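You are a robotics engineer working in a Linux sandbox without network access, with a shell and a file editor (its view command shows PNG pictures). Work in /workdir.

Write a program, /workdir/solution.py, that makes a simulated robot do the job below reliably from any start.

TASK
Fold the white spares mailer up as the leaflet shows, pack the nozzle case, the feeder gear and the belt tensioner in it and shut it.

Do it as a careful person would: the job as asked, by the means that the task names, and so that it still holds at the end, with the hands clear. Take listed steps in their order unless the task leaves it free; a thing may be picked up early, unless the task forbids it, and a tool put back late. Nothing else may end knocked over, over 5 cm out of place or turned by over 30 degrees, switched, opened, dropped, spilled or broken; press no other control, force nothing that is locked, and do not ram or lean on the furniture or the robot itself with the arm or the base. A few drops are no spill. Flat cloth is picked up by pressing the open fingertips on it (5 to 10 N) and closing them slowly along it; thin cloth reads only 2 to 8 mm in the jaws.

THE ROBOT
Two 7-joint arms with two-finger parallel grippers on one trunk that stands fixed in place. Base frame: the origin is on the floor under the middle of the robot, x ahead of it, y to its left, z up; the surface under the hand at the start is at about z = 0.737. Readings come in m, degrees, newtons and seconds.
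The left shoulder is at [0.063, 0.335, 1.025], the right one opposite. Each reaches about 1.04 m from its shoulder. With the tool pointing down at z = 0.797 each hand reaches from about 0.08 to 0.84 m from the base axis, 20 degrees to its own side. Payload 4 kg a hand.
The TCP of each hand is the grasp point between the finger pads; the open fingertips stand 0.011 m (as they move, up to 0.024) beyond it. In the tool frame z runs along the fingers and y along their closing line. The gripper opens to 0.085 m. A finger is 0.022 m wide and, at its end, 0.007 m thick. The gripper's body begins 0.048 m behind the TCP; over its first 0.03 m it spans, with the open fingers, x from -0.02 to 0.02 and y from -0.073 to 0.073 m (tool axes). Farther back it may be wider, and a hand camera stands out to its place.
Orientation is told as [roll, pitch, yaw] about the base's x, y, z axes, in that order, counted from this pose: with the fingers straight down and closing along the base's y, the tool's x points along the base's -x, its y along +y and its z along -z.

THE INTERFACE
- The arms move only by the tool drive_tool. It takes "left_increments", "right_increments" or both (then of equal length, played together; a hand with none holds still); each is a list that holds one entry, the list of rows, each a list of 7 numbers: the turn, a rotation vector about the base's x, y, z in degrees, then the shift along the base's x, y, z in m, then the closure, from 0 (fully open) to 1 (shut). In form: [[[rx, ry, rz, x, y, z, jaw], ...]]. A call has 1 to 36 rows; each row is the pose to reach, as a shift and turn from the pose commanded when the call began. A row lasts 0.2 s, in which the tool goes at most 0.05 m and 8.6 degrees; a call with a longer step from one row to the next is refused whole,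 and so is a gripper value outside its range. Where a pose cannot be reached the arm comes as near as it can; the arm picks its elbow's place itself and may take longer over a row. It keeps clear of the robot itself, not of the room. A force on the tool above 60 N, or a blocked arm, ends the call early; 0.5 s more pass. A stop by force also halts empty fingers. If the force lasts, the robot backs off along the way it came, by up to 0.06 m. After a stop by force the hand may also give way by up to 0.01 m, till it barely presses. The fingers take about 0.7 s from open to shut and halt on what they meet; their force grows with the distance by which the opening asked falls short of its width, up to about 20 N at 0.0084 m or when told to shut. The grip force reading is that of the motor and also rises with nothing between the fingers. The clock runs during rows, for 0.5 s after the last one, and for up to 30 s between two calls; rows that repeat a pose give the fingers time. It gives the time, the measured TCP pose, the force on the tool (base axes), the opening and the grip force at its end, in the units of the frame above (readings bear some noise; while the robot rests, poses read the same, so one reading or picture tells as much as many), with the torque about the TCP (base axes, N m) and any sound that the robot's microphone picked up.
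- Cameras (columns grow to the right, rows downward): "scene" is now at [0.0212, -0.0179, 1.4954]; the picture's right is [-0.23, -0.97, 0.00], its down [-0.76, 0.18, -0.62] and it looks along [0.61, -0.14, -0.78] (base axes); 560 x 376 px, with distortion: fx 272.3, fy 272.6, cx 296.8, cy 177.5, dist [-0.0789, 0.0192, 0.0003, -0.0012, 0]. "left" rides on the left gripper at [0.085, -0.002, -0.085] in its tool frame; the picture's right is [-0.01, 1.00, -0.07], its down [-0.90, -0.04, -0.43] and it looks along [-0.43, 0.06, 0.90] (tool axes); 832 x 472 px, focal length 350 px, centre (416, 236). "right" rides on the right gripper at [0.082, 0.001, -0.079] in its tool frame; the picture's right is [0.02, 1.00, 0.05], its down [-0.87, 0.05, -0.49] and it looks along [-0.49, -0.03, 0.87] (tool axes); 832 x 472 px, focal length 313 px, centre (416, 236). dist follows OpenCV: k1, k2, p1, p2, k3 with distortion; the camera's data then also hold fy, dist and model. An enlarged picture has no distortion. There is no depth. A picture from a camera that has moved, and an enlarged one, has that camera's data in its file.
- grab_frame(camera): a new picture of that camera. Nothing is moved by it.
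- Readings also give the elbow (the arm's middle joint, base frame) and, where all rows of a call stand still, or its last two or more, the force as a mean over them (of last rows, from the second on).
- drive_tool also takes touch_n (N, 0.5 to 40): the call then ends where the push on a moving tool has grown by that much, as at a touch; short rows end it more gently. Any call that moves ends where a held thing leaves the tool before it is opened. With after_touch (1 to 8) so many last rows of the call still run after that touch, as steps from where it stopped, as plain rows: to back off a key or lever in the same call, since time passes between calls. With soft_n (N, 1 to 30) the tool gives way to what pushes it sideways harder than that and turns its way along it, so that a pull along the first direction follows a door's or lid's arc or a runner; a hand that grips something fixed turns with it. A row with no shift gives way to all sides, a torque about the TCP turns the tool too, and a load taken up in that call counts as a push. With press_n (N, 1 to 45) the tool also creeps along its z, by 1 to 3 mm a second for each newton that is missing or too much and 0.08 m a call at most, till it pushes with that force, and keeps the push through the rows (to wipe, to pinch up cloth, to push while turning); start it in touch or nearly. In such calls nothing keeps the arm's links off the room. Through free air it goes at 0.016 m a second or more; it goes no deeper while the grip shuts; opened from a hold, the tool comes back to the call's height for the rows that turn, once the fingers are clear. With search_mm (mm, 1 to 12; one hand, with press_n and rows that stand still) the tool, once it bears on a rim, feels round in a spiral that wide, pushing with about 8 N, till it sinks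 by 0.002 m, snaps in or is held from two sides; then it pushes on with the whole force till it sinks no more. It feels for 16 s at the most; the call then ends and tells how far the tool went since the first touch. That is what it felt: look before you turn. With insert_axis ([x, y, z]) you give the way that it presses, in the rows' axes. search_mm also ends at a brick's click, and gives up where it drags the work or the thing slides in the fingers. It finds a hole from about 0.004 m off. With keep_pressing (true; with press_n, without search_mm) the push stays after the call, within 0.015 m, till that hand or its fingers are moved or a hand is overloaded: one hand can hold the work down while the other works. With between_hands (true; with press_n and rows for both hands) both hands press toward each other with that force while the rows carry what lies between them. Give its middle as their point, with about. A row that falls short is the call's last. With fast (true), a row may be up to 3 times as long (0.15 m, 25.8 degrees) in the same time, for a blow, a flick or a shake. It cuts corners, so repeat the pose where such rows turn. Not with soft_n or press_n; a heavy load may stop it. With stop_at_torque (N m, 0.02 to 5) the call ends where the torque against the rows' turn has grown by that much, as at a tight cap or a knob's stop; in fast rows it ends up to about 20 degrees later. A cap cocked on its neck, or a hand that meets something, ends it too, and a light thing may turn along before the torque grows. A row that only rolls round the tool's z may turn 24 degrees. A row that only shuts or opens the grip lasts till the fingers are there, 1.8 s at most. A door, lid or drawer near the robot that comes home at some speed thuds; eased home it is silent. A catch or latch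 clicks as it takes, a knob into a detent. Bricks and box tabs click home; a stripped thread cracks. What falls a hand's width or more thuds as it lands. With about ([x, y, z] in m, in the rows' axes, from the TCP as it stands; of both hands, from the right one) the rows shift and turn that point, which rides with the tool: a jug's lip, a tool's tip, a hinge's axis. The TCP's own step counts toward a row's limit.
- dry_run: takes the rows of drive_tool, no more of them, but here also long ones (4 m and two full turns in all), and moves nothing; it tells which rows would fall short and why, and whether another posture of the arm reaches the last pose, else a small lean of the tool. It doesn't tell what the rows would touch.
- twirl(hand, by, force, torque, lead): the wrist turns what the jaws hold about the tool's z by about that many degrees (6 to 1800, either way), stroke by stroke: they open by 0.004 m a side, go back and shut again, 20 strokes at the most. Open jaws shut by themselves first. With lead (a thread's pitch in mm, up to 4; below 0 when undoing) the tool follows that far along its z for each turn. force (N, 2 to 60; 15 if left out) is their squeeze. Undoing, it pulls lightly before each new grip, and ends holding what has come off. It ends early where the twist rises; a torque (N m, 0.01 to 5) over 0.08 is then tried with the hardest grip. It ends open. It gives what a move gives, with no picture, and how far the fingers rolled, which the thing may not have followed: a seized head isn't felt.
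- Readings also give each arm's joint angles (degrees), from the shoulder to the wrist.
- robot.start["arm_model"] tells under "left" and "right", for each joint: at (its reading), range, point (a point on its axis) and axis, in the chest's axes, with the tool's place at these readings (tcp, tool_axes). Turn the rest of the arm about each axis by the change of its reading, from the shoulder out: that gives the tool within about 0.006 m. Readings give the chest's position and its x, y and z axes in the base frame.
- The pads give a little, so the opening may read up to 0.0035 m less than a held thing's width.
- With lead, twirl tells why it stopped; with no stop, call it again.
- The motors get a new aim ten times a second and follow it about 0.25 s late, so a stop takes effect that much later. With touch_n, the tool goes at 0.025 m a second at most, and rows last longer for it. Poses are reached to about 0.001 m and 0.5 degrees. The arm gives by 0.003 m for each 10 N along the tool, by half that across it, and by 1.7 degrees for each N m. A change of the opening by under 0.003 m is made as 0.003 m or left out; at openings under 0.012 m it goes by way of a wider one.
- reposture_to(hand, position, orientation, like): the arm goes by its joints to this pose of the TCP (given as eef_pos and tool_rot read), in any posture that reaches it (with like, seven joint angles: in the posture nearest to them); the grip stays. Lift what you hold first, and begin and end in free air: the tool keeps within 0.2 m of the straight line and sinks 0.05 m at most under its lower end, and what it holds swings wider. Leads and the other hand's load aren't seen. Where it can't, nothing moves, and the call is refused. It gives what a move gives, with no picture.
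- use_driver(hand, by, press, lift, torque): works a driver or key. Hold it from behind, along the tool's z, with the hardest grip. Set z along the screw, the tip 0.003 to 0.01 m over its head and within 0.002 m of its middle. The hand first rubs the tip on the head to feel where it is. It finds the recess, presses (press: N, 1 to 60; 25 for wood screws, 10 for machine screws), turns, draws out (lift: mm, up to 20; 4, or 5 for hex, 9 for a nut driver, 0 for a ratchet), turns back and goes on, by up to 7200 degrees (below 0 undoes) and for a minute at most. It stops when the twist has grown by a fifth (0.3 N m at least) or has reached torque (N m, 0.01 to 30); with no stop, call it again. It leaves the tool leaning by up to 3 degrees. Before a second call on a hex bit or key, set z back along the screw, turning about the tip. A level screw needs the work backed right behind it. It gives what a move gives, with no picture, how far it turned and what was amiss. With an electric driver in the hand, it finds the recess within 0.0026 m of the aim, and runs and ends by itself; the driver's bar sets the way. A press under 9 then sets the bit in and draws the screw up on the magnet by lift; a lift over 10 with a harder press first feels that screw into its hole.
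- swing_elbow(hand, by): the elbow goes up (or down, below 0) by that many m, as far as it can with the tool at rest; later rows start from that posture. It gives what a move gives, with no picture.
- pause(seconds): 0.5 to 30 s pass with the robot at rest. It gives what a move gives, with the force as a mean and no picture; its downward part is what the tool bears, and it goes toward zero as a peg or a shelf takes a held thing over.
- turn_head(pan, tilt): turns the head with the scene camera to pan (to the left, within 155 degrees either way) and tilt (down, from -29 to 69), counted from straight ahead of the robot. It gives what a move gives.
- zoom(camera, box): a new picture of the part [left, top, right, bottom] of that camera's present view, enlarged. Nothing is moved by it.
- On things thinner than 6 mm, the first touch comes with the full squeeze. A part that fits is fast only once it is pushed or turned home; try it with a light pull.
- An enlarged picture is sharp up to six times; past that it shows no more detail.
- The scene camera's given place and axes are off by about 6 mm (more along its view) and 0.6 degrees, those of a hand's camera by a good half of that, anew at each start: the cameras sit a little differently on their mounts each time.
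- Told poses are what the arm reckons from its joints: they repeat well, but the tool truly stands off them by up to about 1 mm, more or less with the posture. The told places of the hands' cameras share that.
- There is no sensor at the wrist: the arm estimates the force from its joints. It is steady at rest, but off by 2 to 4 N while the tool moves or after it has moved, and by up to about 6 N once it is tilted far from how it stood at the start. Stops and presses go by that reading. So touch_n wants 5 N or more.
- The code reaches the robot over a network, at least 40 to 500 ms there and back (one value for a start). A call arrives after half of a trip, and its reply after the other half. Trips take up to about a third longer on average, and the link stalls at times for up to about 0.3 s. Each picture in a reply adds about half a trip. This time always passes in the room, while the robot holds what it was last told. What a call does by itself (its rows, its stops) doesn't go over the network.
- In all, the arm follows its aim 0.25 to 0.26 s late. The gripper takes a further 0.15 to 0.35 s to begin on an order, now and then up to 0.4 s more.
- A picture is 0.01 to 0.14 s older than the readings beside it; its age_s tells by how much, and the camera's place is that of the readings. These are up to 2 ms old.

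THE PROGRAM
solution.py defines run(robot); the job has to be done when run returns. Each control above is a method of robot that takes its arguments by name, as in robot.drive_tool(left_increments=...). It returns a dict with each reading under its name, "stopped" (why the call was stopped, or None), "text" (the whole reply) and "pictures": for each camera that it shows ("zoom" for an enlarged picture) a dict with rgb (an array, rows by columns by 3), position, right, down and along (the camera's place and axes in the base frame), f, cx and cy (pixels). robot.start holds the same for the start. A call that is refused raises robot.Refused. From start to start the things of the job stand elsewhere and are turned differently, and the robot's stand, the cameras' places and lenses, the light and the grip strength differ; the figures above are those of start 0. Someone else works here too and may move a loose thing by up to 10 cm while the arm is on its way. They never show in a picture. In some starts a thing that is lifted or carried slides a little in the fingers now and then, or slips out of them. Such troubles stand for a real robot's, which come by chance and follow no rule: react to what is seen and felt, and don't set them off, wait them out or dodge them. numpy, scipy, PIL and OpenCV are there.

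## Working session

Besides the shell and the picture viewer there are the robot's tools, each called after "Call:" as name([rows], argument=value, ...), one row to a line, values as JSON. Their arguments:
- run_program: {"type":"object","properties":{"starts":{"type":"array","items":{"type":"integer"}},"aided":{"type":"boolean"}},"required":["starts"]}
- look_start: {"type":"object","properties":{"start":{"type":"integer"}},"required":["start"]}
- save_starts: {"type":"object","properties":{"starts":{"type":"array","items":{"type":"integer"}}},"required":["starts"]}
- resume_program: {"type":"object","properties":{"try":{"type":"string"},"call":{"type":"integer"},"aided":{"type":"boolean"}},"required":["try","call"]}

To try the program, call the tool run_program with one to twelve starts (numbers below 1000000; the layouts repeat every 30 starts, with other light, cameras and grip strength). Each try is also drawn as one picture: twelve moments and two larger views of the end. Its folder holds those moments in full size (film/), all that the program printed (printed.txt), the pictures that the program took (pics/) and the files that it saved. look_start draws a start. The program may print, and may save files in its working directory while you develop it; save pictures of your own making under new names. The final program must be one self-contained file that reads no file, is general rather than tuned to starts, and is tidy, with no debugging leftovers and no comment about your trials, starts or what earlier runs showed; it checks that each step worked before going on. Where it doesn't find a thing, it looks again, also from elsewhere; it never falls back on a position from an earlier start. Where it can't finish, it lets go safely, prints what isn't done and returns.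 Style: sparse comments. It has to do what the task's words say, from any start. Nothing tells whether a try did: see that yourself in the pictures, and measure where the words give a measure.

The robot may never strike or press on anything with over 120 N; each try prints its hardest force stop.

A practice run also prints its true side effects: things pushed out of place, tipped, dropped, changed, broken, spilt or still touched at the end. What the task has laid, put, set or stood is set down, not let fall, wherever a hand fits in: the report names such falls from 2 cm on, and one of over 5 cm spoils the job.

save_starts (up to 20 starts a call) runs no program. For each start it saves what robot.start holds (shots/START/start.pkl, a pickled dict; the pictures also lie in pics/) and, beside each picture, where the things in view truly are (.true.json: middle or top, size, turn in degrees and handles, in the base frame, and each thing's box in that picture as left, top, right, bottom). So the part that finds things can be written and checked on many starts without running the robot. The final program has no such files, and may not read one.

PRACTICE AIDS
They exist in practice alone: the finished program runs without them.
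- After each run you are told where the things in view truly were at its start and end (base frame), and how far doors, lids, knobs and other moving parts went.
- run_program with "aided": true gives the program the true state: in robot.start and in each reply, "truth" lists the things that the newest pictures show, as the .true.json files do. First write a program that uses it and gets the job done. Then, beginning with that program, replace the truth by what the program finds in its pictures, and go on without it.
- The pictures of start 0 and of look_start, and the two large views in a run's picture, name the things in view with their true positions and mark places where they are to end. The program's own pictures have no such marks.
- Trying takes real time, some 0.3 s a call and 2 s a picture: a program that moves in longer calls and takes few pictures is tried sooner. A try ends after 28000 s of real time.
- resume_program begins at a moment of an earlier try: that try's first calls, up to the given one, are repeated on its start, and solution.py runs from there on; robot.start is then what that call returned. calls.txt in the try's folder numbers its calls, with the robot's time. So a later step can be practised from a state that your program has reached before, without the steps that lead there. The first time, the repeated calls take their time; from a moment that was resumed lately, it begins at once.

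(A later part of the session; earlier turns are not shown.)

View /workdir/dev/m.png

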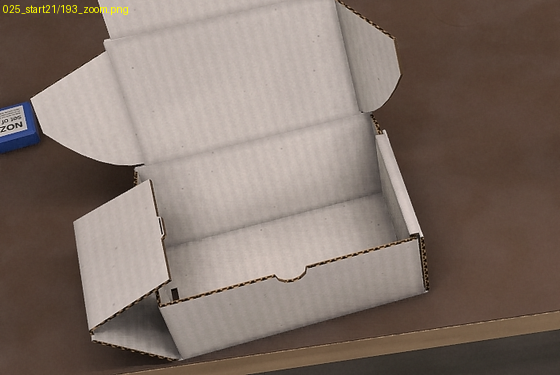

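```bash
cd /workdir && cat dev/base0.py dev/base1.py
```

```text
import json
import numpy as np
from scipy.spatial.transform import Rotation as Rot, Slerp
np.set_printoptions(suppress=True,linewidth=200)
R0=np.diag([-1.,1.,-1.])
def rpy(r): return Rot.from_euler('xyz',r,degrees=True).as_matrix()@R0
def to_rpy(R): return Rot.from_matrix(R@R0).as_euler('xyz',degrees=True)
def unit(v): v=np.array(v,float); return v/np.linalg.norm(v)
def rot(axis,deg): return Rot.from_rotvec(unit(axis)*np.radians(deg)).as_matrix()
def frame(z,x):
    z=unit(z); x=np.array(x,float); x=unit(x-z*(x@z)); return np.column_stack([x,np.cross(z,x),z])
class Bot:
    def __init__(s,robot):
        s.r=robot; s.last=robot.start; s.T={}
        s.cmd={}; s.jaw={}
        for h in('left','right'):
            s.sync(h); s.jaw[h]=float(np.clip(1-s.last[h+'_width']/0.085,0,1))
            if s.jaw[h]>0.97: s.jaw[h]=1.
        s.note(robot.start)
    def note(s,r):
        for t in r.get('truth') or []: s.T[t['name'].replace('white spares mailer','').strip()]=t
        s.seen=[t['name'].replace('white spares mailer','').strip() for t in r.get('truth') or []]
    def pose(s,h): return np.array(s.last[h+'_eef_pos']),rpy(s.last[h+'_tool_rot'])
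    def sync(s,h): s.cmd[h]=s.pose(h)
    def angles(s):
        return ' '.join(''.join(w[0] for w in n.split())+'=%.0f'%s.T[n]['now'] for n in sorted(s.seen) if abs(s.T[n].get('now',0))>0.4)
    def path(s,step=0.04,turn=8.,**kw):
        ways={h:kw.pop(h) for h in('left','right') if h in kw}
        n=len(next(iter(ways.values())))
        cur={h:(*s.cmd[h],s.jaw[h]) for h in ways}
        rows={h:[] for h in ways}
        for i in range(n):
            tg={}
            k=1
            for h in ways:
                w=list(ways[h][i])+[None]*2
                tg[h]=tuple(cur[h][j] if w[j] is None else w[j] for j in range(3))
                k=max(k,int(np.ceil(np.linalg.norm(tg[h][0]-cur[h][0])/step)),int(np.ceil(np.degrees(Rot.from_matrix(tg[h][1]@cur[h][1].T).magnitude())/turn)))
            for h in ways:
                rv=Rot.from_matrix(tg[h][1]@cur[h][1].T).as_rotvec()
                for j in range(1,k+1):
                    rows[h].append((cur[h][0]+(np.array(tg[h][0])-cur[h][0])*j/k,Rot.from_rotvec(rv*j/k).as_matrix()@cur[h][1],cur[h][2]+(tg[h][2]-cur[h][2])*j/k))
                cur[h]=rows[h][-1]
        N=len(next(iter(rows.values())))
        for a in range(0,N,36):
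            args={}
            for h in ways:
                p0,Q0=s.cmd[h]
                args[h+'_increments']=[[[*map(float,Rot.from_matrix(Q@Q0.T).as_rotvec(degrees=True)),*map(float,p-p0),float(np.clip(j,0,1))] for p,Q,j in rows[h][a:a+36]]]
            r=s.r.drive_tool(**args,**kw); s.last={**s.last,**r}; s.note(r)
            for h in ways:
                p,Q,j=rows[h][a:a+36][-1]; s.cmd[h]=(p,Q); s.jaw[h]=j
                if r['stopped'] or 'press_n' in kw: s.sync(h)
            if r['stopped']:
                'as was asked' in r['stopped'] or print('  stopped:',r['stopped']); break
        return r
    def go(s,h,p=None,R=None,jaw=None,**kw): return s.path(**{h:[(None if p is None else np.array(p,float),R,jaw)]},**kw)
    def show(s,tag,h):
        l=s.last; print(tag,'t=%.1f'%l['time_s'],h[0],np.round(l[h+'_eef_pos'],4),'err',np.round((np.array(l[h+'_eef_pos'])-s.cmd[h][0])*1000,1),'F',l[h+'_contact_force'],s.angles())
    def zoom_at(s,cam,P,half):
        p=s.cams[cam] if cam=='scene' else s.r.grab_frame(camera=cam)['pictures'][cam]
        d=np.array(P)-p['position']; z=d@p['along']; u=p['cx']+p['f']*(d@p['right'])/z; v=p['cy']+p['f']*(d@p['down'])/z
        H,W=p['rgb'].shape[:2]; w=half*p['f']/z; hh=w*H/W
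        r=s.r.zoom(camera=cam,box=[int(max(0,u-w)),int(max(0,v-hh)),int(min(W,u+w)),int(min(H,v+hh))]); s.note(r); return r
class Arm:
    def __init__(s,start,h):
        m=start['arm_model'][h]; C=np.array(start['chest axes']).T; o=np.array(start['chest position'])
        s.at=np.array(m['at']); s.lim=np.array(m['range']); s.pt=np.array(m['point'])@C.T+o
        s.ax=np.array([unit(a) for a in m['axis']])@C.T; s.tcp=C@m['tcp']+o; s.R=C@np.array(m['tool_axes']).T; s.h=h
    def fk(s,q):
        R=np.eye(3); t=np.zeros(3); P=[];A=[]
        Q=Rot.from_rotvec(s.ax*np.radians(np.array(q)-s.at)[:,None]).as_matrix()
        for i in range(7):
            P.append(R@s.pt[i]+t); A.append(R@s.ax[i]); t=t+R@(s.pt[i]-Q[i]@s.pt[i]); R=R@Q[i]
        return R@s.tcp+t,R@s.R,np.array(P),np.array(A)
    def ik(s,p,R,q=None,it=60):
        rest=np.array([0,40,0,75,0,60,0.]); W=np.array([0,0.2,1,0.2,0.5,0.5,0.1])
        if q is None:
            az=np.degrees(np.arctan2(*(p-0.31*R[:,2]-s.pt[0])[1::-1])); q=rest.copy(); q[0]=az*s.ax[0][2]
            _,Q,_,A=s.fk(q); q[6]=np.degrees(np.arctan2(np.cross(Q[:,0],R[:,0])@A[6],Q[:,0]@R[:,0]))
        q=np.array(q,float)
        for k in range(it):
            t,Q,P,A=s.fk(q); e=np.r_[p-t,0.3*Rot.from_matrix(R@Q.T).as_rotvec()]
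            J=np.vstack([np.cross(A,t-P).T,0.3*A.T]); Ji=J.T@np.linalg.inv(J@J.T+1e-4*np.eye(6))
            d=np.degrees(Ji@e)
            if k<it-8: d+=(np.eye(7)-Ji@J)@(0.3*W*(rest-q))
            q=q+d*min(1,15/np.abs(d).max()); q[6]=(q[6]+180)%360-180; q=np.clip(q,s.lim[:,0]-[0,0,0,0,0,0,5],s.lim[:,1]+[0,0,0,0,0,0,5])
        return q,np.linalg.norm(e)
TIP=0.024
class Exp(Bot):
    def __init__(s,robot,table=None):
        super().__init__(robot); s.table=table
        if 'arm_model' in robot.start: s.arm={h:Arm(robot.start,h) for h in('left','right')}
        if '' not in s.T: s.note(robot.grab_frame(camera='scene'))
        s.locate()
    def locate(s):
        m=s.T['']; s.O=np.array([*m['centre'][:2],s.table]); s.M=rot([0,0,1],m['yaw'])
    def W(s,p): return s.O+s.M@(np.array(p,float)/1000)
    def L(s,p): return s.M.T@(np.array(p)-s.O)*1000
    def ori(s,cam,lean=0,toward=0):
        "camera side azimuth and lean of the hand's body toward an azimuth, in the mailer's frame"
        a=np.radians(toward); c=np.radians(cam)
        return rot([-np.sin(a),np.cos(a),0],lean)@frame([0,0,-1],[np.cos(c),np.sin(c),0])
    def w(s,tip,Q,jaw=None,off=(0,0,0)):
        R=s.M@Q; return (s.W(tip)-R@(np.array([0,0,TIP])+np.array(off)/1000),R,jaw)
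    def tip(s,h):
        p,R=s.pose(h); return s.L(p+R[:,2]*TIP)
    def mv(s,h,pts,Q,jaw=None,off=(0,0,0),**kw):
        if np.ndim(pts)==1: pts=[pts]
        return s.path(**{h:[s.w(p,Q,jaw,off) for p in pts]},**kw)
    def post(s,h,tip,Q):
        p,R,_=s.w(tip,Q); q,e=s.arm[h].ik(p,R)
        r=s.r.reposture_to(hand=h,position=list(map(float,p)),orientation=list(map(float,to_rpy(R))),like=list(map(float,q)))
        s.last={**s.last,**r}; s.note(r); s.cmd[h]=(p,R); print('post',h,np.round(q),round(e,4),r[h+'_joint angles'])
    def say(s,tag,h):
        l=s.last; m=s.T['']; extra=[x for x in l['text'].split('\n') if not x.startswith(('time_s','left_','right_','chest','head','left joints','right joints','stopped in'))]
        print(tag,'t=%.0f'%l['time_s'],h[0],np.round(s.tip(h),1),'F',np.round(s.M.T@l[h+'_contact_force'],1),'|','%d,%d,%d y%d t%d'%(*np.round(s.L(m['centre'])),m['yaw'],m['tilt']),s.angles(),*extra)
    def snap(s,half=0.25,z=50):
        if not hasattr(s,'cams'): s.cams=s.r.grab_frame(camera='scene')['pictures']
        s.zoom_at('scene',s.W([0,30,z]),half)
    def hold(s,h,n=2): return s.path(**{h:[(None,None,None)]*n})
def lift(b,h,hinge,out,r,angles,cam,lean=15,tag='',over=3.4):
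    "raise an edge r from the hinge point with the open jaw's pad"
    o=np.array([np.cos(np.radians(out)),np.sin(np.radians(out)),0]); up=np.array([0,0,1.]); H=np.array([*hinge,0.])
    Q=b.ori(cam,lean,out); off=(0,np.sign(Q[:,1]@o)*42.5,-13)
    b.mv(h,[H+o*(r+8)+up*60,H+o*(r+8)+up*6],Q,0,off)
    b.mv(h,[H+o*(r+8)+up*.5,H+o*(r-over)+up*.5],Q,0,off,step=0.002); b.say(tag+' edge',h)
    a0=0
    for a in angles:
        b.mv(h,[H+up*.5+(r-over)*(o*np.cos(t)+up*np.sin(t)) for t in np.radians(np.linspace(a0,a,int(np.radians(a-a0)*r/4)+2)[1:])],Q,0,off); b.say(tag+' arc %d'%a,h); a0=a
    return Q,off
def tipz(w): return 24-56.89+np.sqrt(57.15**2-(w/2-5.48)**2)
def att(lx,ly,cam):
    c=np.radians(cam); return Rot.from_rotvec(np.radians([-ly,lx,0.])).as_matrix()@frame([0,0,-1],[np.cos(c),np.sin(c),0])
def mirror(v,s):
    v=np.array(v,float)
    if s<0: v[0]*=-1; v[3]*=-1; v[5]=180-v[5]
    return v
def cs(a): return np.cos(np.radians(a)),np.sin(np.radians(a))
NAME={1:'right',-1:'left'}; R,L=1,-1
KEYS=('x','y','z','lx','ly','cam','w')
class Rig:
    def __init__(s,robot,table=None):
        s.r=robot; s.last=dict(robot.start); s.T={}; s.table=table; s.cmd={}; s.w={}; s.seen=[]
        s.note(robot.start)
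        for h in(R,L):
            s.sync(h); s.w[h]=min(85,s.last[NAME[h]+'_width']*1000)
            if s.w[h]<12: s.w[h]=0
        s.arm={h:Arm(robot.start if 'arm_model' in robot.start else MODEL,NAME[h]) for h in(R,L)}
        s.cams=robot.start.get('pictures') or {}
        if '' not in s.T or 'scene' not in s.cams: r=robot.grab_frame(camera='scene'); s.note(r); s.cams=r['pictures']
        if table is None: s.table=s.T['']['foot_top_z'][0]
        s.locate()
    def angles(s):
        old=getattr(s,'old',{}); s.old=dict(old); out=[]
        for n in sorted(s.seen):
            if 'now' in s.T[n] and abs(s.T[n]['now']-old.get(n,0))>1.4: out.append(''.join(w[0] for w in n.split())+'=%.0f'%s.T[n]['now']); s.old[n]=s.T[n]['now']
        return ' '.join(out)
    note=Bot.note; zoom_at=Bot.zoom_at; locate=Exp.locate; W=Exp.W; L=Exp.L
    def take(s,r):
        s.last.update(r); s.note(r)
        if r.get('heard'): print('   heard',r['heard'])
        bad=[x[:150] for x in r['text'].split('\n') if 'out of reach' in x or 'passed its limit' in x or 'blocked' in x]
        if bad: print(bad,r['left_joint angles'],r['right_joint angles']); s.say('abort',R); s.say('abort',L); s.snap(); raise RuntimeError
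        return r
    def sync(s,h): s.cmd[h]=(np.array(s.last[NAME[h]+'_eef_pos']),rpy(s.last[NAME[h]+'_tool_rot']))
    def world(s,h,v):
        v=mirror(v,h); Q=s.M@att(*v[3:6]); return s.W(v[:3])-Q[:,2]*tipz(v[6])/1000,Q
    def at(s,h,real=False):
        p,Q=(np.array(s.last[NAME[h]+'_eef_pos']),rpy(s.last[NAME[h]+'_tool_rot'])) if real else s.cmd[h]
        t=s.L(p+Q[:,2]*tipz(s.w[h])/1000); Q=s.M.T@Q; u=-Q[:,2]
        l=u[:2]/max(np.hypot(*u[:2]),1e-9)*np.degrees(np.arccos(np.clip(u[2],-1,1))); x=Rot.from_rotvec(np.radians([l[1],-l[0],0])).apply(Q[:,0])
        v=mirror([*t,*l,np.degrees(np.arctan2(x[1],x[0])),s.w[h]],h); v[5]=(v[5]+56)%360-56; return v
    def move(s,ways,speed=40,turn=8,**kw):
        cur={h:s.at(h) for h in ways}; rows={h:[] for h in ways}
        for i in range(len(next(iter(ways.values())))):
            k=1; tg={}
            for h in ways:
                w=ways[h][i]; t=cur[h].copy()
                if isinstance(w,dict):
                    for n,x in w.items(): t[KEYS.index(n)]=x
                else: t[:len(w)]=w
                tg[h]=t; d=t-cur[h]
                k=max(k,np.linalg.norm(d[:3])/speed,(np.hypot(*d[3:5])+abs(d[5]))/turn)
            k=int(np.ceil(k))
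            for h in ways: rows[h]+=list(np.linspace(cur[h],tg[h],k+1)[1:]); cur[h]=tg[h]
        a=0
        while a<len(rows[h]):
            args={}
            for h in ways:
                p0,Q0=s.cmd[h]; out=[]
                for v in rows[h][a:a+36]:
                    p,Q=s.world(h,v); out.append([*map(float,Rot.from_matrix(Q@Q0.T).as_rotvec(degrees=True)),*map(float,p-p0),float(np.clip(1-v[6]/85,0,1))])
                args[NAME[h]+'_increments']=[out]; s.cmd[h]=(p,Q); s.w[h]=v[6]
            r=s.take(s.r.drive_tool(**args,**kw)); n=36
            if r['stopped'] or 'press_n' in kw:
                for h in ways: s.sync(h)
            if r['stopped']:
                if 'left the tool' not in r['stopped']: break
                n=int(r['text'].split('stopped in row ')[1].split()[0])-1; print('   (left tool)')
            a+=n
        return r
    def go(s,h,*ways,**kw):
        d={k:kw.pop(k) for k in KEYS if k in kw}
        return s.move({h:list(ways)+([d] if d or not ways else [])},**kw)
    def wait(s,t): s.take(s.r.pause(seconds=t))
    def post(s,h,v):
        p,Q=s.world(h,[*v,s.w[h]]); q,e=s.arm[h].ik(p,Q)
        s.take(s.r.reposture_to(hand=NAME[h],position=list(map(float,p)),orientation=list(map(float,to_rpy(Q))),like=list(map(float,q)))); s.cmd[h]=(p,Q)
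    def say(s,tag,h):
        l=s.last; m=s.T['']; f=lambda v,n=0:','.join('%.*f'%(n,x) for x in v)
        print(tag,'t%.0f'%l['time_s'],NAME[h][0],f(s.at(h,True)[:3]),'w%.0f'%(l[NAME[h]+'_width']*1000),'F',f(s.M.T@l[NAME[h]+'_contact_force']),'|',f(s.L(m['centre'])),'y%d t%d'%(m['yaw'],m['tilt']),s.angles(),'J'+f(l[NAME[h]+'_joint angles'][2:]) if JOINTS else '')
    def snap(s,half=0.25,z=60,x=0,y=20): s.zoom_at('scene',s.W([x,y,z]),half)
    def eye(s,h): s.note(s.r.grab_frame(camera=NAME[h]))
def shift(b,hands,x,y,yaw,n=12):
    d=b.L([x,y,b.table]); a=(yaw-b.T['']['yaw']+180)%360-180; W={}
    for h in hands:
        v=mirror(b.at(h),h); W[h]=[]
        for t in np.linspace(0,1,n+1)[1:]:
            Q=rot([0,0,1],a*t); W[h].append(mirror([*(Q@v[:3]+d*t),*(Q[:2,:2]@v[3:5]),v[5]+a*t,v[6]],h))
    b.move(W); b.locate()
JOINTS=1
def park(b,h,cam,w=0,lx=15):
    v=b.at(h); b.go(h,dict(z=max(v[2],110)),[250,-40,170,lx,0,v[5] if abs(v[5]-cam)<100 else 135,w])
    q=b.last[NAME[h]+'_joint angles']
    if abs(q[2])>50 or abs(q[4])>80 or q[5]<0: print('  repost',q); b.post(h,[250,-40,170,lx,0,cam])
    else: b.go(h,cam=cam)
```

```bash
cd /workdir && cat dev/steps.py dev/mk.sh dev/last.sh dev/geo.py dev/model.py; ls runs
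```

```text
def setup(b,x):
    b.post(R,[200,60,150,0,0,90]); b.post(L,[200,60,150,0,0,90])
    b.move({h:[[146,66,40,0,-5,90,0],dict(z=8)] for h in(R,L)})
    b.move({R:[dict(z=0)],L:[dict(z=0)]},speed=3)
    shift(b,(R,L),x-.003,0,-90); b.say('moved',R); print(b.O)
    b.move({R:[dict(z=60),[150,-130,60,0,-30,90]],L:[dict(z=60),[35,15,40,0,8,90,85]]})
def front(b):
    b.eye(L); b.locate()
    b.go(L,dict(z=10),dict(z=-9),speed=10)
    def P(a,r=57):
        c,s=cs(a); return [55,-51.5-r*c-5*s,1.5+r*s-4*c,0,-np.interp(a,[90,180],[48,25]),90,0]
    b.go(R,[55,-140,30,0,-48,90],dict(z=-22),dict(y=-108))
    b.go(R,*[P(a) for a in np.linspace(0,150,20)]); b.wait(6); b.say('fw',R)
    b.go(R,*[P(a) for a in np.linspace(150,60,8)],[230,-60,60,30,-20,150]); b.say('back',R)
def back(b):
    b.go(L,z=110); grip_front(b,L,35); v=b.at(L); park(b,R,165)
    b.go(R,[220,150,120,60,-16,165],[180,155,42,76,-20,166])
    b.go(L,dict(z=104,lx=20),speed=15); b.say('lift',L)
    def P(a):
        c,s=cs(a); k=lambda *v:np.interp(a,[22,60,95],v); r=k(138,136,134)
        return [68,51.5+r*c+14*s,1.5+r*s-13*c,k(76,82,82),k(-20,-8,8),k(166,160,180),0]
    b.go(R,P(22)); b.go(L,dict(z=37,lx=9),speed=15); b.say('down',L); b.go(L,w=50); b.go(L,z=110); b.say('free',L)
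    b.go(L,[15,-30,110,0,-17,270,85],[15,4,30]); b.go(L,z=-8,speed=8); b.say('hold',L); b.locate(); b.eye(L)
    a0=22
    for a in(35,50,65,80,95):
        b.go(R,P((a+a0)/2),P(a),speed=20); b.say('bw%d'%a,R); a0=a
    b.wait(3); b.go(R,P(75),P(55),P(42),dict(x=170)); b.say('off',R); b.locate()
    def P(a,r=190):
        c,s=cs(a); r-=(a-50)/15; return [55,51.5+r*c+16*s,1.5+r*s-np.interp(a,[60,140],[18,6])*c,65,np.interp(a,[45,80],[-8,0]),170,0]
    b.go(L,dict(z=110,y=-30),[165,-10,110,20,0,90,60],[165,0,80,35,0,0,60],[150,0,20]); b.go(L,z=-4,speed=8); b.say('hold2',L); b.locate()
    b.go(R,[170,*P(48)[1:]],P(48),P(60),P(70))
    for a in(90,110,125,146):
        b.go(R,P(a-10),P(a),speed=20); b.say('bw%d'%a,R)
    b.eye(L); b.wait(6); b.say('',R)
    b.go(R,*[P(a,190-(146-a)/7) for a in(130,115,100,85,72)],dict(x=190)); b.go(L,z=30); b.say('',R)
    b.go(L,[170,-10,110,10,0,0,50])
FING=np.array([(x,y*s,z) for x in(-11,11) for s in(-1,1) for y,z in((5,0),(12.5,-7),(12.5,-22))],float)
def touch(p,n,o): n=np.array(n,float); return [*(np.array(p)+n*(1.5+(-(FING@att(*o).T)@n).max())),*o,0]
def grip_front(b,h,x=52):
    b.go(h,[x+10,-57,110,8,0,0,50]); b.eye(h); b.locate()
    b.go(h,dict(x=x,y=-55,z=35)); b.go(h,dict(w=0,y=-51.5)); b.locate(); b.go(h,z=34); b.say('pinch',h)
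def front_ear(b,h):
    def P(e):
        c,s=cs(e); return touch([90+33*c,-51.5+33*s,28],[s,-c,0],(np.interp(e,[90,155],[25,10]),-6,270))
    b.go(h,[150,-85,110,25,-6,270,0],P(-15)); b.go(h,*[P(e) for e in np.linspace(0,158,14)]); b.wait(5); b.say('fe',h)
    b.go(h,P(130),P(100),P(70),dict(x=150,z=60)); b.say(' ',h)
def back_ear(b,h):
    def P(e):
        c,s=cs(e); k=lambda *v:np.interp(e,[0,45,90,120,155],v)
        return touch([90+33*c,k(52,52,54,56,57)+-33*s,k(22,22,24,24,22)],[s,c,0],(k(48,52,45,30,10),k(0,-10,-15,-17,-20),270))
    b.go(h,[175,0,40,48,0,270,0],[175,78,25],P(-15))
    for a,c in((0,45),(60,90),(105,120),(135,160)): b.go(h,*[P(e) for e in np.linspace(a,c,4)])
    b.wait(5); b.go(h,P(140),P(120),P(100),P(80),P(65),dict(x=170,z=60)); b.say(' ',h)
def side(b,h):
    o=-h; v=b.at(o)
    def F(x,z,l,w=0): c,s=cs(l); return [x+w/2*c,-8,z-w/2*s,l,-3,270,w]
    b.go(h,F(265,60,45),F(265,8,45)); b.go(o,dict(z=v[2]+14,lx=v[3]+9,x=v[0]+5),speed=6,turn=3); b.say('roll',h)
    b.go(h,F(222,8,45)); b.go(o,v,speed=6,turn=3); b.say('on',h); b.locate()
    def A(a): c,s=cs(a); r=np.interp(a,[10,60],[129,120]); return F(93+r*c+10*s,max(8,1.5+r*s-12*c),np.interp(a,[30,90],[45,30]))
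    for a in(30,60,90): b.go(h,A(a-20),A(a-10),A(a),speed=12)
    def C(f,l,w=0,d=46,k=2):
        c,s=cs(f); c2,s2=cs(f/2); return F(93-7*s2-d*s+k*c,70.5+7*c2+d*c+k*s,l,w)
    b.go(h,C(15,25,k=9)); b.go(h,C(15,25,75,k=9),speed=6); b.say('open',h)
    for f,k in((50,6),(75,5),(100,3)): b.go(h,C(f-12,22,75,k=k),C(f,20,75,k=k),speed=8)
    for f,l,w in((105,14,56),(120,9,50),(135,5,42),(150,2,34),(165,0,23),(178,0,13)): b.go(h,C(f,l,w),speed=3); f>160 and b.say('roll%d'%f,h)
    b.go(h,x=89.5,w=0); b.say('squeeze',h); b.go(h,w=40); b.go(h,z=90); b.go(h,w=0,y=0); b.eye(h); b.say('let',h); b.go(h,dict(z=76),dict(z=64),speed=4); b.say('press',h); b.go(h,z=110,y=-20); b.say('up',h)
def let_go(b,h,cam=270): b.go(h,w=50); b.go(h,z=110); park(b,h,cam)
def tray(b):
    park(b,R,270); grip_front(b,L); back_ear(b,R); front_ear(b,R); park(b,R,0); let_go(b,L)
    grip_front(b,R); back_ear(b,L); front_ear(b,L); side(b,L); park(b,L,0); let_go(b,R)
    grip_front(b,L); side(b,R); let_go(b,L,90); park(b,R,90); b.snap(.2); b.say('tray',R)
#!/bin/bash
# usage: mk.sh 'body lines'
cd /workdir; { cat dev/model.py dev/base0.py dev/base1.py dev/steps.py; echo "def run(robot):"; echo "    b=Rig(robot,${Z:-0.742})"; echo "    try:"; sed 's/^/        /'; echo "    except Exception:"; echo "        import traceback; print(traceback.format_exc()[-500:])"; echo "    print('-'*1500)"; } > solution.py
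#!/bin/bash
# print the newest run's log and make a montage of its pictures
d=$(ls -d /workdir/runs/* | sort -V | tail -1); echo $d; date
grep -v -E '^(\.\.\.\.|-------)' $d/printed.txt | cut -c1-${W:-260}
f=$(ls $d/pics/*${P:-zoom}.png | grep -v /000_ | tail -n ${N:-6}); [ -n "$f" ] && python3 /workdir/dev/mont.py /workdir/dev/m.png ${1:-3} ${2:-1} $f
true
import numpy as np,pickle,sys,cv2
sys.path.insert(0,'/workdir/dev')
from base0 import *
from scipy.spatial import ConvexHull
def rect(x0,x1,y0,y1): return [(x0,y0),(x1,y0),(x1,y1),(x0,y1)]
PAN={'base':(None,None,None,rect(-93,93,-51.5,51.5)),
 'fw':('base',(0,-51.5),(0,-1),rect(-90,90,-119.5,-51.5)),
 'bw':('base',(0,51.5),(0,1),rect(-90,90,51.5,120.5)),
 'lid':('bw',(0,120.5),(0,1),rect(-82.3,82.3,120.5,219)),
 'tuck':('lid',(0,219),(0,1),[(-77,219),(77,219),(77,260),(71,275),(55,281.5),(-55,281.5),(-71,275),(-77,260)])}
for n,s in(('l',-1),('r',1)):
    m=lambda P,t=1:[(s*x,t*y) for x,y in P]
    E=[(90,54.5),(132,54.5),(136,58.5),(136,101.5),(112,116),(90,117.5)]
    PAN[n+'fe']=('fw',(s*90,0),(s,0),m(E,-1)); PAN[n+'be']=('bw',(s*90,0),(s,0),m(E))
    PAN[n+'ow']=('base',(s*93,0),(s,0),m(rect(93,162,-52.5,52.5))); PAN[n+'wt']=(n+'ow',(s*162,0),(s,0),m(rect(162,169,-50,50)))
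    PAN[n+'iw']=(n+'wt',(s*169,0),(s,0),m([(169,-48.6),(234.4,-45.5),(237.5,-9),(237.5,9),(234.4,45.5),(169,48.6)]))
    PAN[n+'lw']=('lid',(s*82.3,0),(s,0),m([(82.3,123),(110,137),(130,157),(141,178),(141,191.5),(82.3,212.5)]))
def poses(A):
    T={}
    for n,(p,piv,o,_) in PAN.items():
        if p is None: T[n]=(np.eye(3),np.array([0,0,1.5])); continue
        R=rot(np.cross([*o,0],[0,0,1]),A.get(n,0)); c=np.array([*piv,0.]); Rp,tp=T[p]; T[n]=(Rp@R,tp+Rp@(c-R@c))
    return T
def on(A,n,x,y,z=0): R,t=poses(A)[n]; return t+R@np.array([x,y,z],float)
def samples(P,d=4):
    P=np.array(P,np.float32); g=np.mgrid[P[:,0].min():P[:,0].max():d*1.5,P[:,1].min():P[:,1].max():d*1.5].reshape(2,-1).T
    S=[p for p in g if cv2.pointPolygonTest(P,(float(p[0]),float(p[1])),False)>0]
    for a,b in zip(P,np.roll(P,-1,0)): S+=list(np.linspace(a,b,int(np.linalg.norm(a-b)/d)+2))
    return np.c_[S,np.zeros(len(S))]
SMP={n:samples(v[3]) for n,v in PAN.items()}
def tipz(w): return 24-56.89+np.sqrt(57.15**2-(w/2-5.48)**2)
_c={}
def grip(w):
    w=round(w)
    if w in _c: return _c[w]
    t=tipz(w); h=w/2; f=w/85; G={}
    ex=lambda L,s:np.array([(sx*x,s*y,z) for x,y,z in L for sx in(-1,1)],float)
    for n,s in(('+',1),('-',-1)):
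        G['fing'+n]=ex([(11,h,t),(11,h+5,t),(11,h+12.5,t-7),(11,h+12.5,t-37),(11,h,t-38)],s)
        G['foll'+n]=ex([(11,h+7,t-7),(11,h+12.5,t-7),(14,h+30,t-46),(14,h+7,t-52)],s)
        G['link'+n]=ex([(14,h+30,t-44),(18,h+7,t-46),(14,62+13*f,-60+24*f),(14,62+8*f,-92),(19,8,-82)],s)
    G['body']=ex([(20,38,-48),(20,42,-82),(37,42,-98)],1); G['body']=np.r_[G['body'],G['body']*[1,-1,1]]
    a=np.linspace(0,6.283,13)[:-1]; cyl=lambda r,z0,z1:np.array([(r*np.cos(u),r*np.sin(u),z) for u in a for z in(z0,z1)])
    box=lambda x0,x1,y,z0,z1:np.array([(x,v,z) for x in(x0,x1) for v in(-y,y) for z in(z0,z1)],float)
    G['cyl']=cyl(39,-95,-140); G['wrist']=cyl(46,-140,-350)
    G['box']=box(-54,-30,20,-83,-120); G['cam']=box(63,100,22,-76,-118); G['vis']=box(0,78,46,-115,-170)
    out={}
    for n,P in G.items():
        H=ConvexHull(P); pts=[P]
        for sx in H.simplices:
            for i in range(3): a_,b_=P[sx[i]],P[sx[i-1]]; pts.append(np.linspace(a_,b_,int(np.linalg.norm(a_-b_)/14)+2))
        out[n]=(P,np.unique(np.round(H.equations,4),axis=0),np.unique(np.round(np.vstack(pts)),axis=0))
    _c[w]=out; return out
def ori(cam,lean=0,toward=0):
    a=np.radians(toward); c=np.radians(cam)
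    return rot([-np.sin(a),np.cos(a),0],lean)@frame([0,0,-1],[np.cos(c),np.sin(c),0])
def tcp(tip,Q,w): return np.array(tip,float)-Q[:,2]*tipz(w)
def clear(A,tip,Q,w,skip=()):
    "sorted list of (distance, part, panel)"
    T=poses(A); p=tcp(tip,Q,w); G=grip(w); out=[]
    for n,(R,t) in T.items():
        S=(SMP[n]@R.T+t-p)@Q
        for g,(P,E,_) in G.items():
            if n in skip and g[:4] in('fing',): continue
            out.append(((S@E[:,:3].T+E[:,3]).max(1).min()-1.5,g,n))
    for g,(P,E,_) in G.items():
        if not('base' in skip and g[:4]=='fing'): out.append(((P@Q.T+p)[:,2].min(),g,'table'))
    return sorted(out)
def between(a,b):
    best=(999,'','')
    for (t1,Q1,w1),(t2,Q2,w2),sw in((a,b,0),(b,a,1)):
        for g,(_,_,S) in grip(w1).items():
            S=(S@Q1.T+tcp(t1,Q1,w1)-tcp(t2,Q2,w2))@Q2
            for k,(_,E,_) in grip(w2).items():
                d=(S@E[:,:3].T+E[:,3]).max(1).min()
                if d<best[0]: best=(d,*((k,g) if sw else(g,k)))
    return best
ST=pickle.load(open('/workdir/shots/21/start.pkl','rb')); ARM={h:Arm(ST,h) for h in('left','right')}
MC=rot([0,0,1],-90)
def reach(h,tip,Q,w,x=0.62,q=None):
    q,e=ARM[h].ik(np.array([x,0,.74])+MC@tcp(tip,Q,w)/1000,MC@Q,q); return q,e*1000
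def report(tag,A,left=None,right=None,skip=(),n=3):
    s=tag
    for h,v in(('left',left),('right',right)):
        if v is None: continue
        q,e=reach(h,*v); c=clear(A,*v,skip); seen=set(); L=[]
        for d,g,p in c:
            if p not in seen: seen.add(p); L.append('%s/%s %.0f'%(g,p,d))
        s+=' | %s j4 %d j6 %d j7 %d%s: '%(h[0].upper(),q[3],q[5],q[6],' FAIL%.0f'%e if e>1 else '')+', '.join(L[:n])
    if left and right: s+=' | LR %.0f %s/%s'%between(left,right)
    print(s)
def draw(A,hands,views=((0,0),(90,0),(0,90)),sc=0.7,size=(380,300)):
    ims=[]
    for az,el in views:
        V=rot([1,0,0],el)@rot([0,0,1],-az); im=np.full((size[1],size[0],3),255,np.uint8); L=[]
        for n,(R,t) in poses(A).items(): L.append(((np.c_[PAN[n][3],np.zeros(len(PAN[n][3]))]@R.T+t)@V.T,(230,220,180)))
        for (tip,Q,w),c in zip(hands,((120,120,255),(255,120,120))):
            for g,(P,_,_) in grip(w).items(): L.append(((P@Q.T+tcp(tip,Q,w))@V.T,c))
        for P,c in sorted(L,key=lambda v:-v[0][:,1].mean()):
            u=cv2.convexHull(np.c_[size[0]/2+sc*P[:,0],size[1]*(.9 if el<45 else .6)-sc*P[:,2]].astype(np.int32)); cv2.fillConvexPoly(im,u,c); cv2.polylines(im,[u],True,(0,0,0))
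        ims.append(im)
    return np.hstack(ims)
exec(open('/workdir/dev/base1.py').read())
def hv(v,s): v=mirror(v,s); return (v[:3],att(*v[3:6]),v[6])
def rep(tag,A,r=None,l=None,**k): report(tag,A,left=None if l is None else hv(l,-1),right=None if r is None else hv(r,1),**k)
MODEL={'arm_model': {'left': {'at': [10.95, 36.26, -30.42, 69.34, 17.73, 78.86, 140.22], 'range': [[-175.0, 175.0], [-126.0, 126.0], [-175.0, 175.0], [2.0, 145.0], [-175.0, 175.0], [-117.0, 117.0], [-175.0, 175.0]], 'point': [[0.06, 0.33, -0.1284], [0.061, 0.3353, 0.0], [0.1844, 0.3179, 0.1696], [0.3029, 0.2894, 0.3412], [0.4564, 0.1535, 0.303], [0.5362, 0.0868, 0.2825], [0.5361, 0.0865, 0.1151]], 'axis': [[0.0, 0.0, -1.0], [0.1899, 0.9818, 0.0], [0.5806, -0.1123, 0.8064], [0.5646, 0.7691, -0.2994], [0.7537, -0.6283, -0.1927], [0.6402, 0.7682, -0.0007], [0.0001, -0.0009, -1.0]], 'slides': [False, False, False, False, False, False, False], 'tcp': [0.5361, 0.0864, -0.027], 'tool_axes': [[-1.0, 0.0004, -0.0001], [0.0004, 1.0, -0.0009], [0.0001, -0.0009, -1.0]]}, 'right': {'at': [-55.53, 30.28, -87.99, 89.5, 30.27, 89.37, 147.47], 'range': [[-175.0, 175.0], [-126.0, 126.0], [-175.0, 175.0], [2.0, 145.0], [-175.0, 175.0], [-117.0, 117.0], [-175.0, 175.0]], 'point': [[0.06, -0.33, -0.1284], [0.0556, -0.333, 0.0], [0.1104, -0.4241, 0.1817], [0.1675, -0.5069, 0.3666], [0.3403, -0.3903, 0.3677], [0.4296, -0.3333, 0.3666], [0.4296, -0.3331, 0.1991]], 'axis': [[0.0, 0.0, 1.0], [0.8244, 0.5659, 0.0], [-0.2854, 0.4157, -0.8636], [-0.4596, 0.7313, 0.5039], [-0.8435, -0.537, 0.0101], [-0.5371, 0.8435, -0.0001], [-0.0009, -0.0004, 1.0]], 'slides': [False, False, False, False, False, False, False], 'tcp': [0.4298, -0.333, 0.0571], 'tool_axes': [[-1.0, 0.0007, -0.0009], [0.0007, 1.0, 0.0004], [0.0009, 0.0004, -1.0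]]}}, 'chest axes': [[1.0, 0.0, 0.0], [0.0, 1.0, 0.0], [0.0, 0.0, 1.0]], 'chest position': [-0.0001, 0.0, 1.025]}
003_start1
004_start25
005_start25
006_start25
007_start25
008_start25
009_start25
010_start25
011_start25
012_start25
013_start25
014_start25
015_start25
016_start25
017_start21
018_start21
019_start21
020_start21
021_start21
022_start21
023_start21
024_start21
025_start21
```

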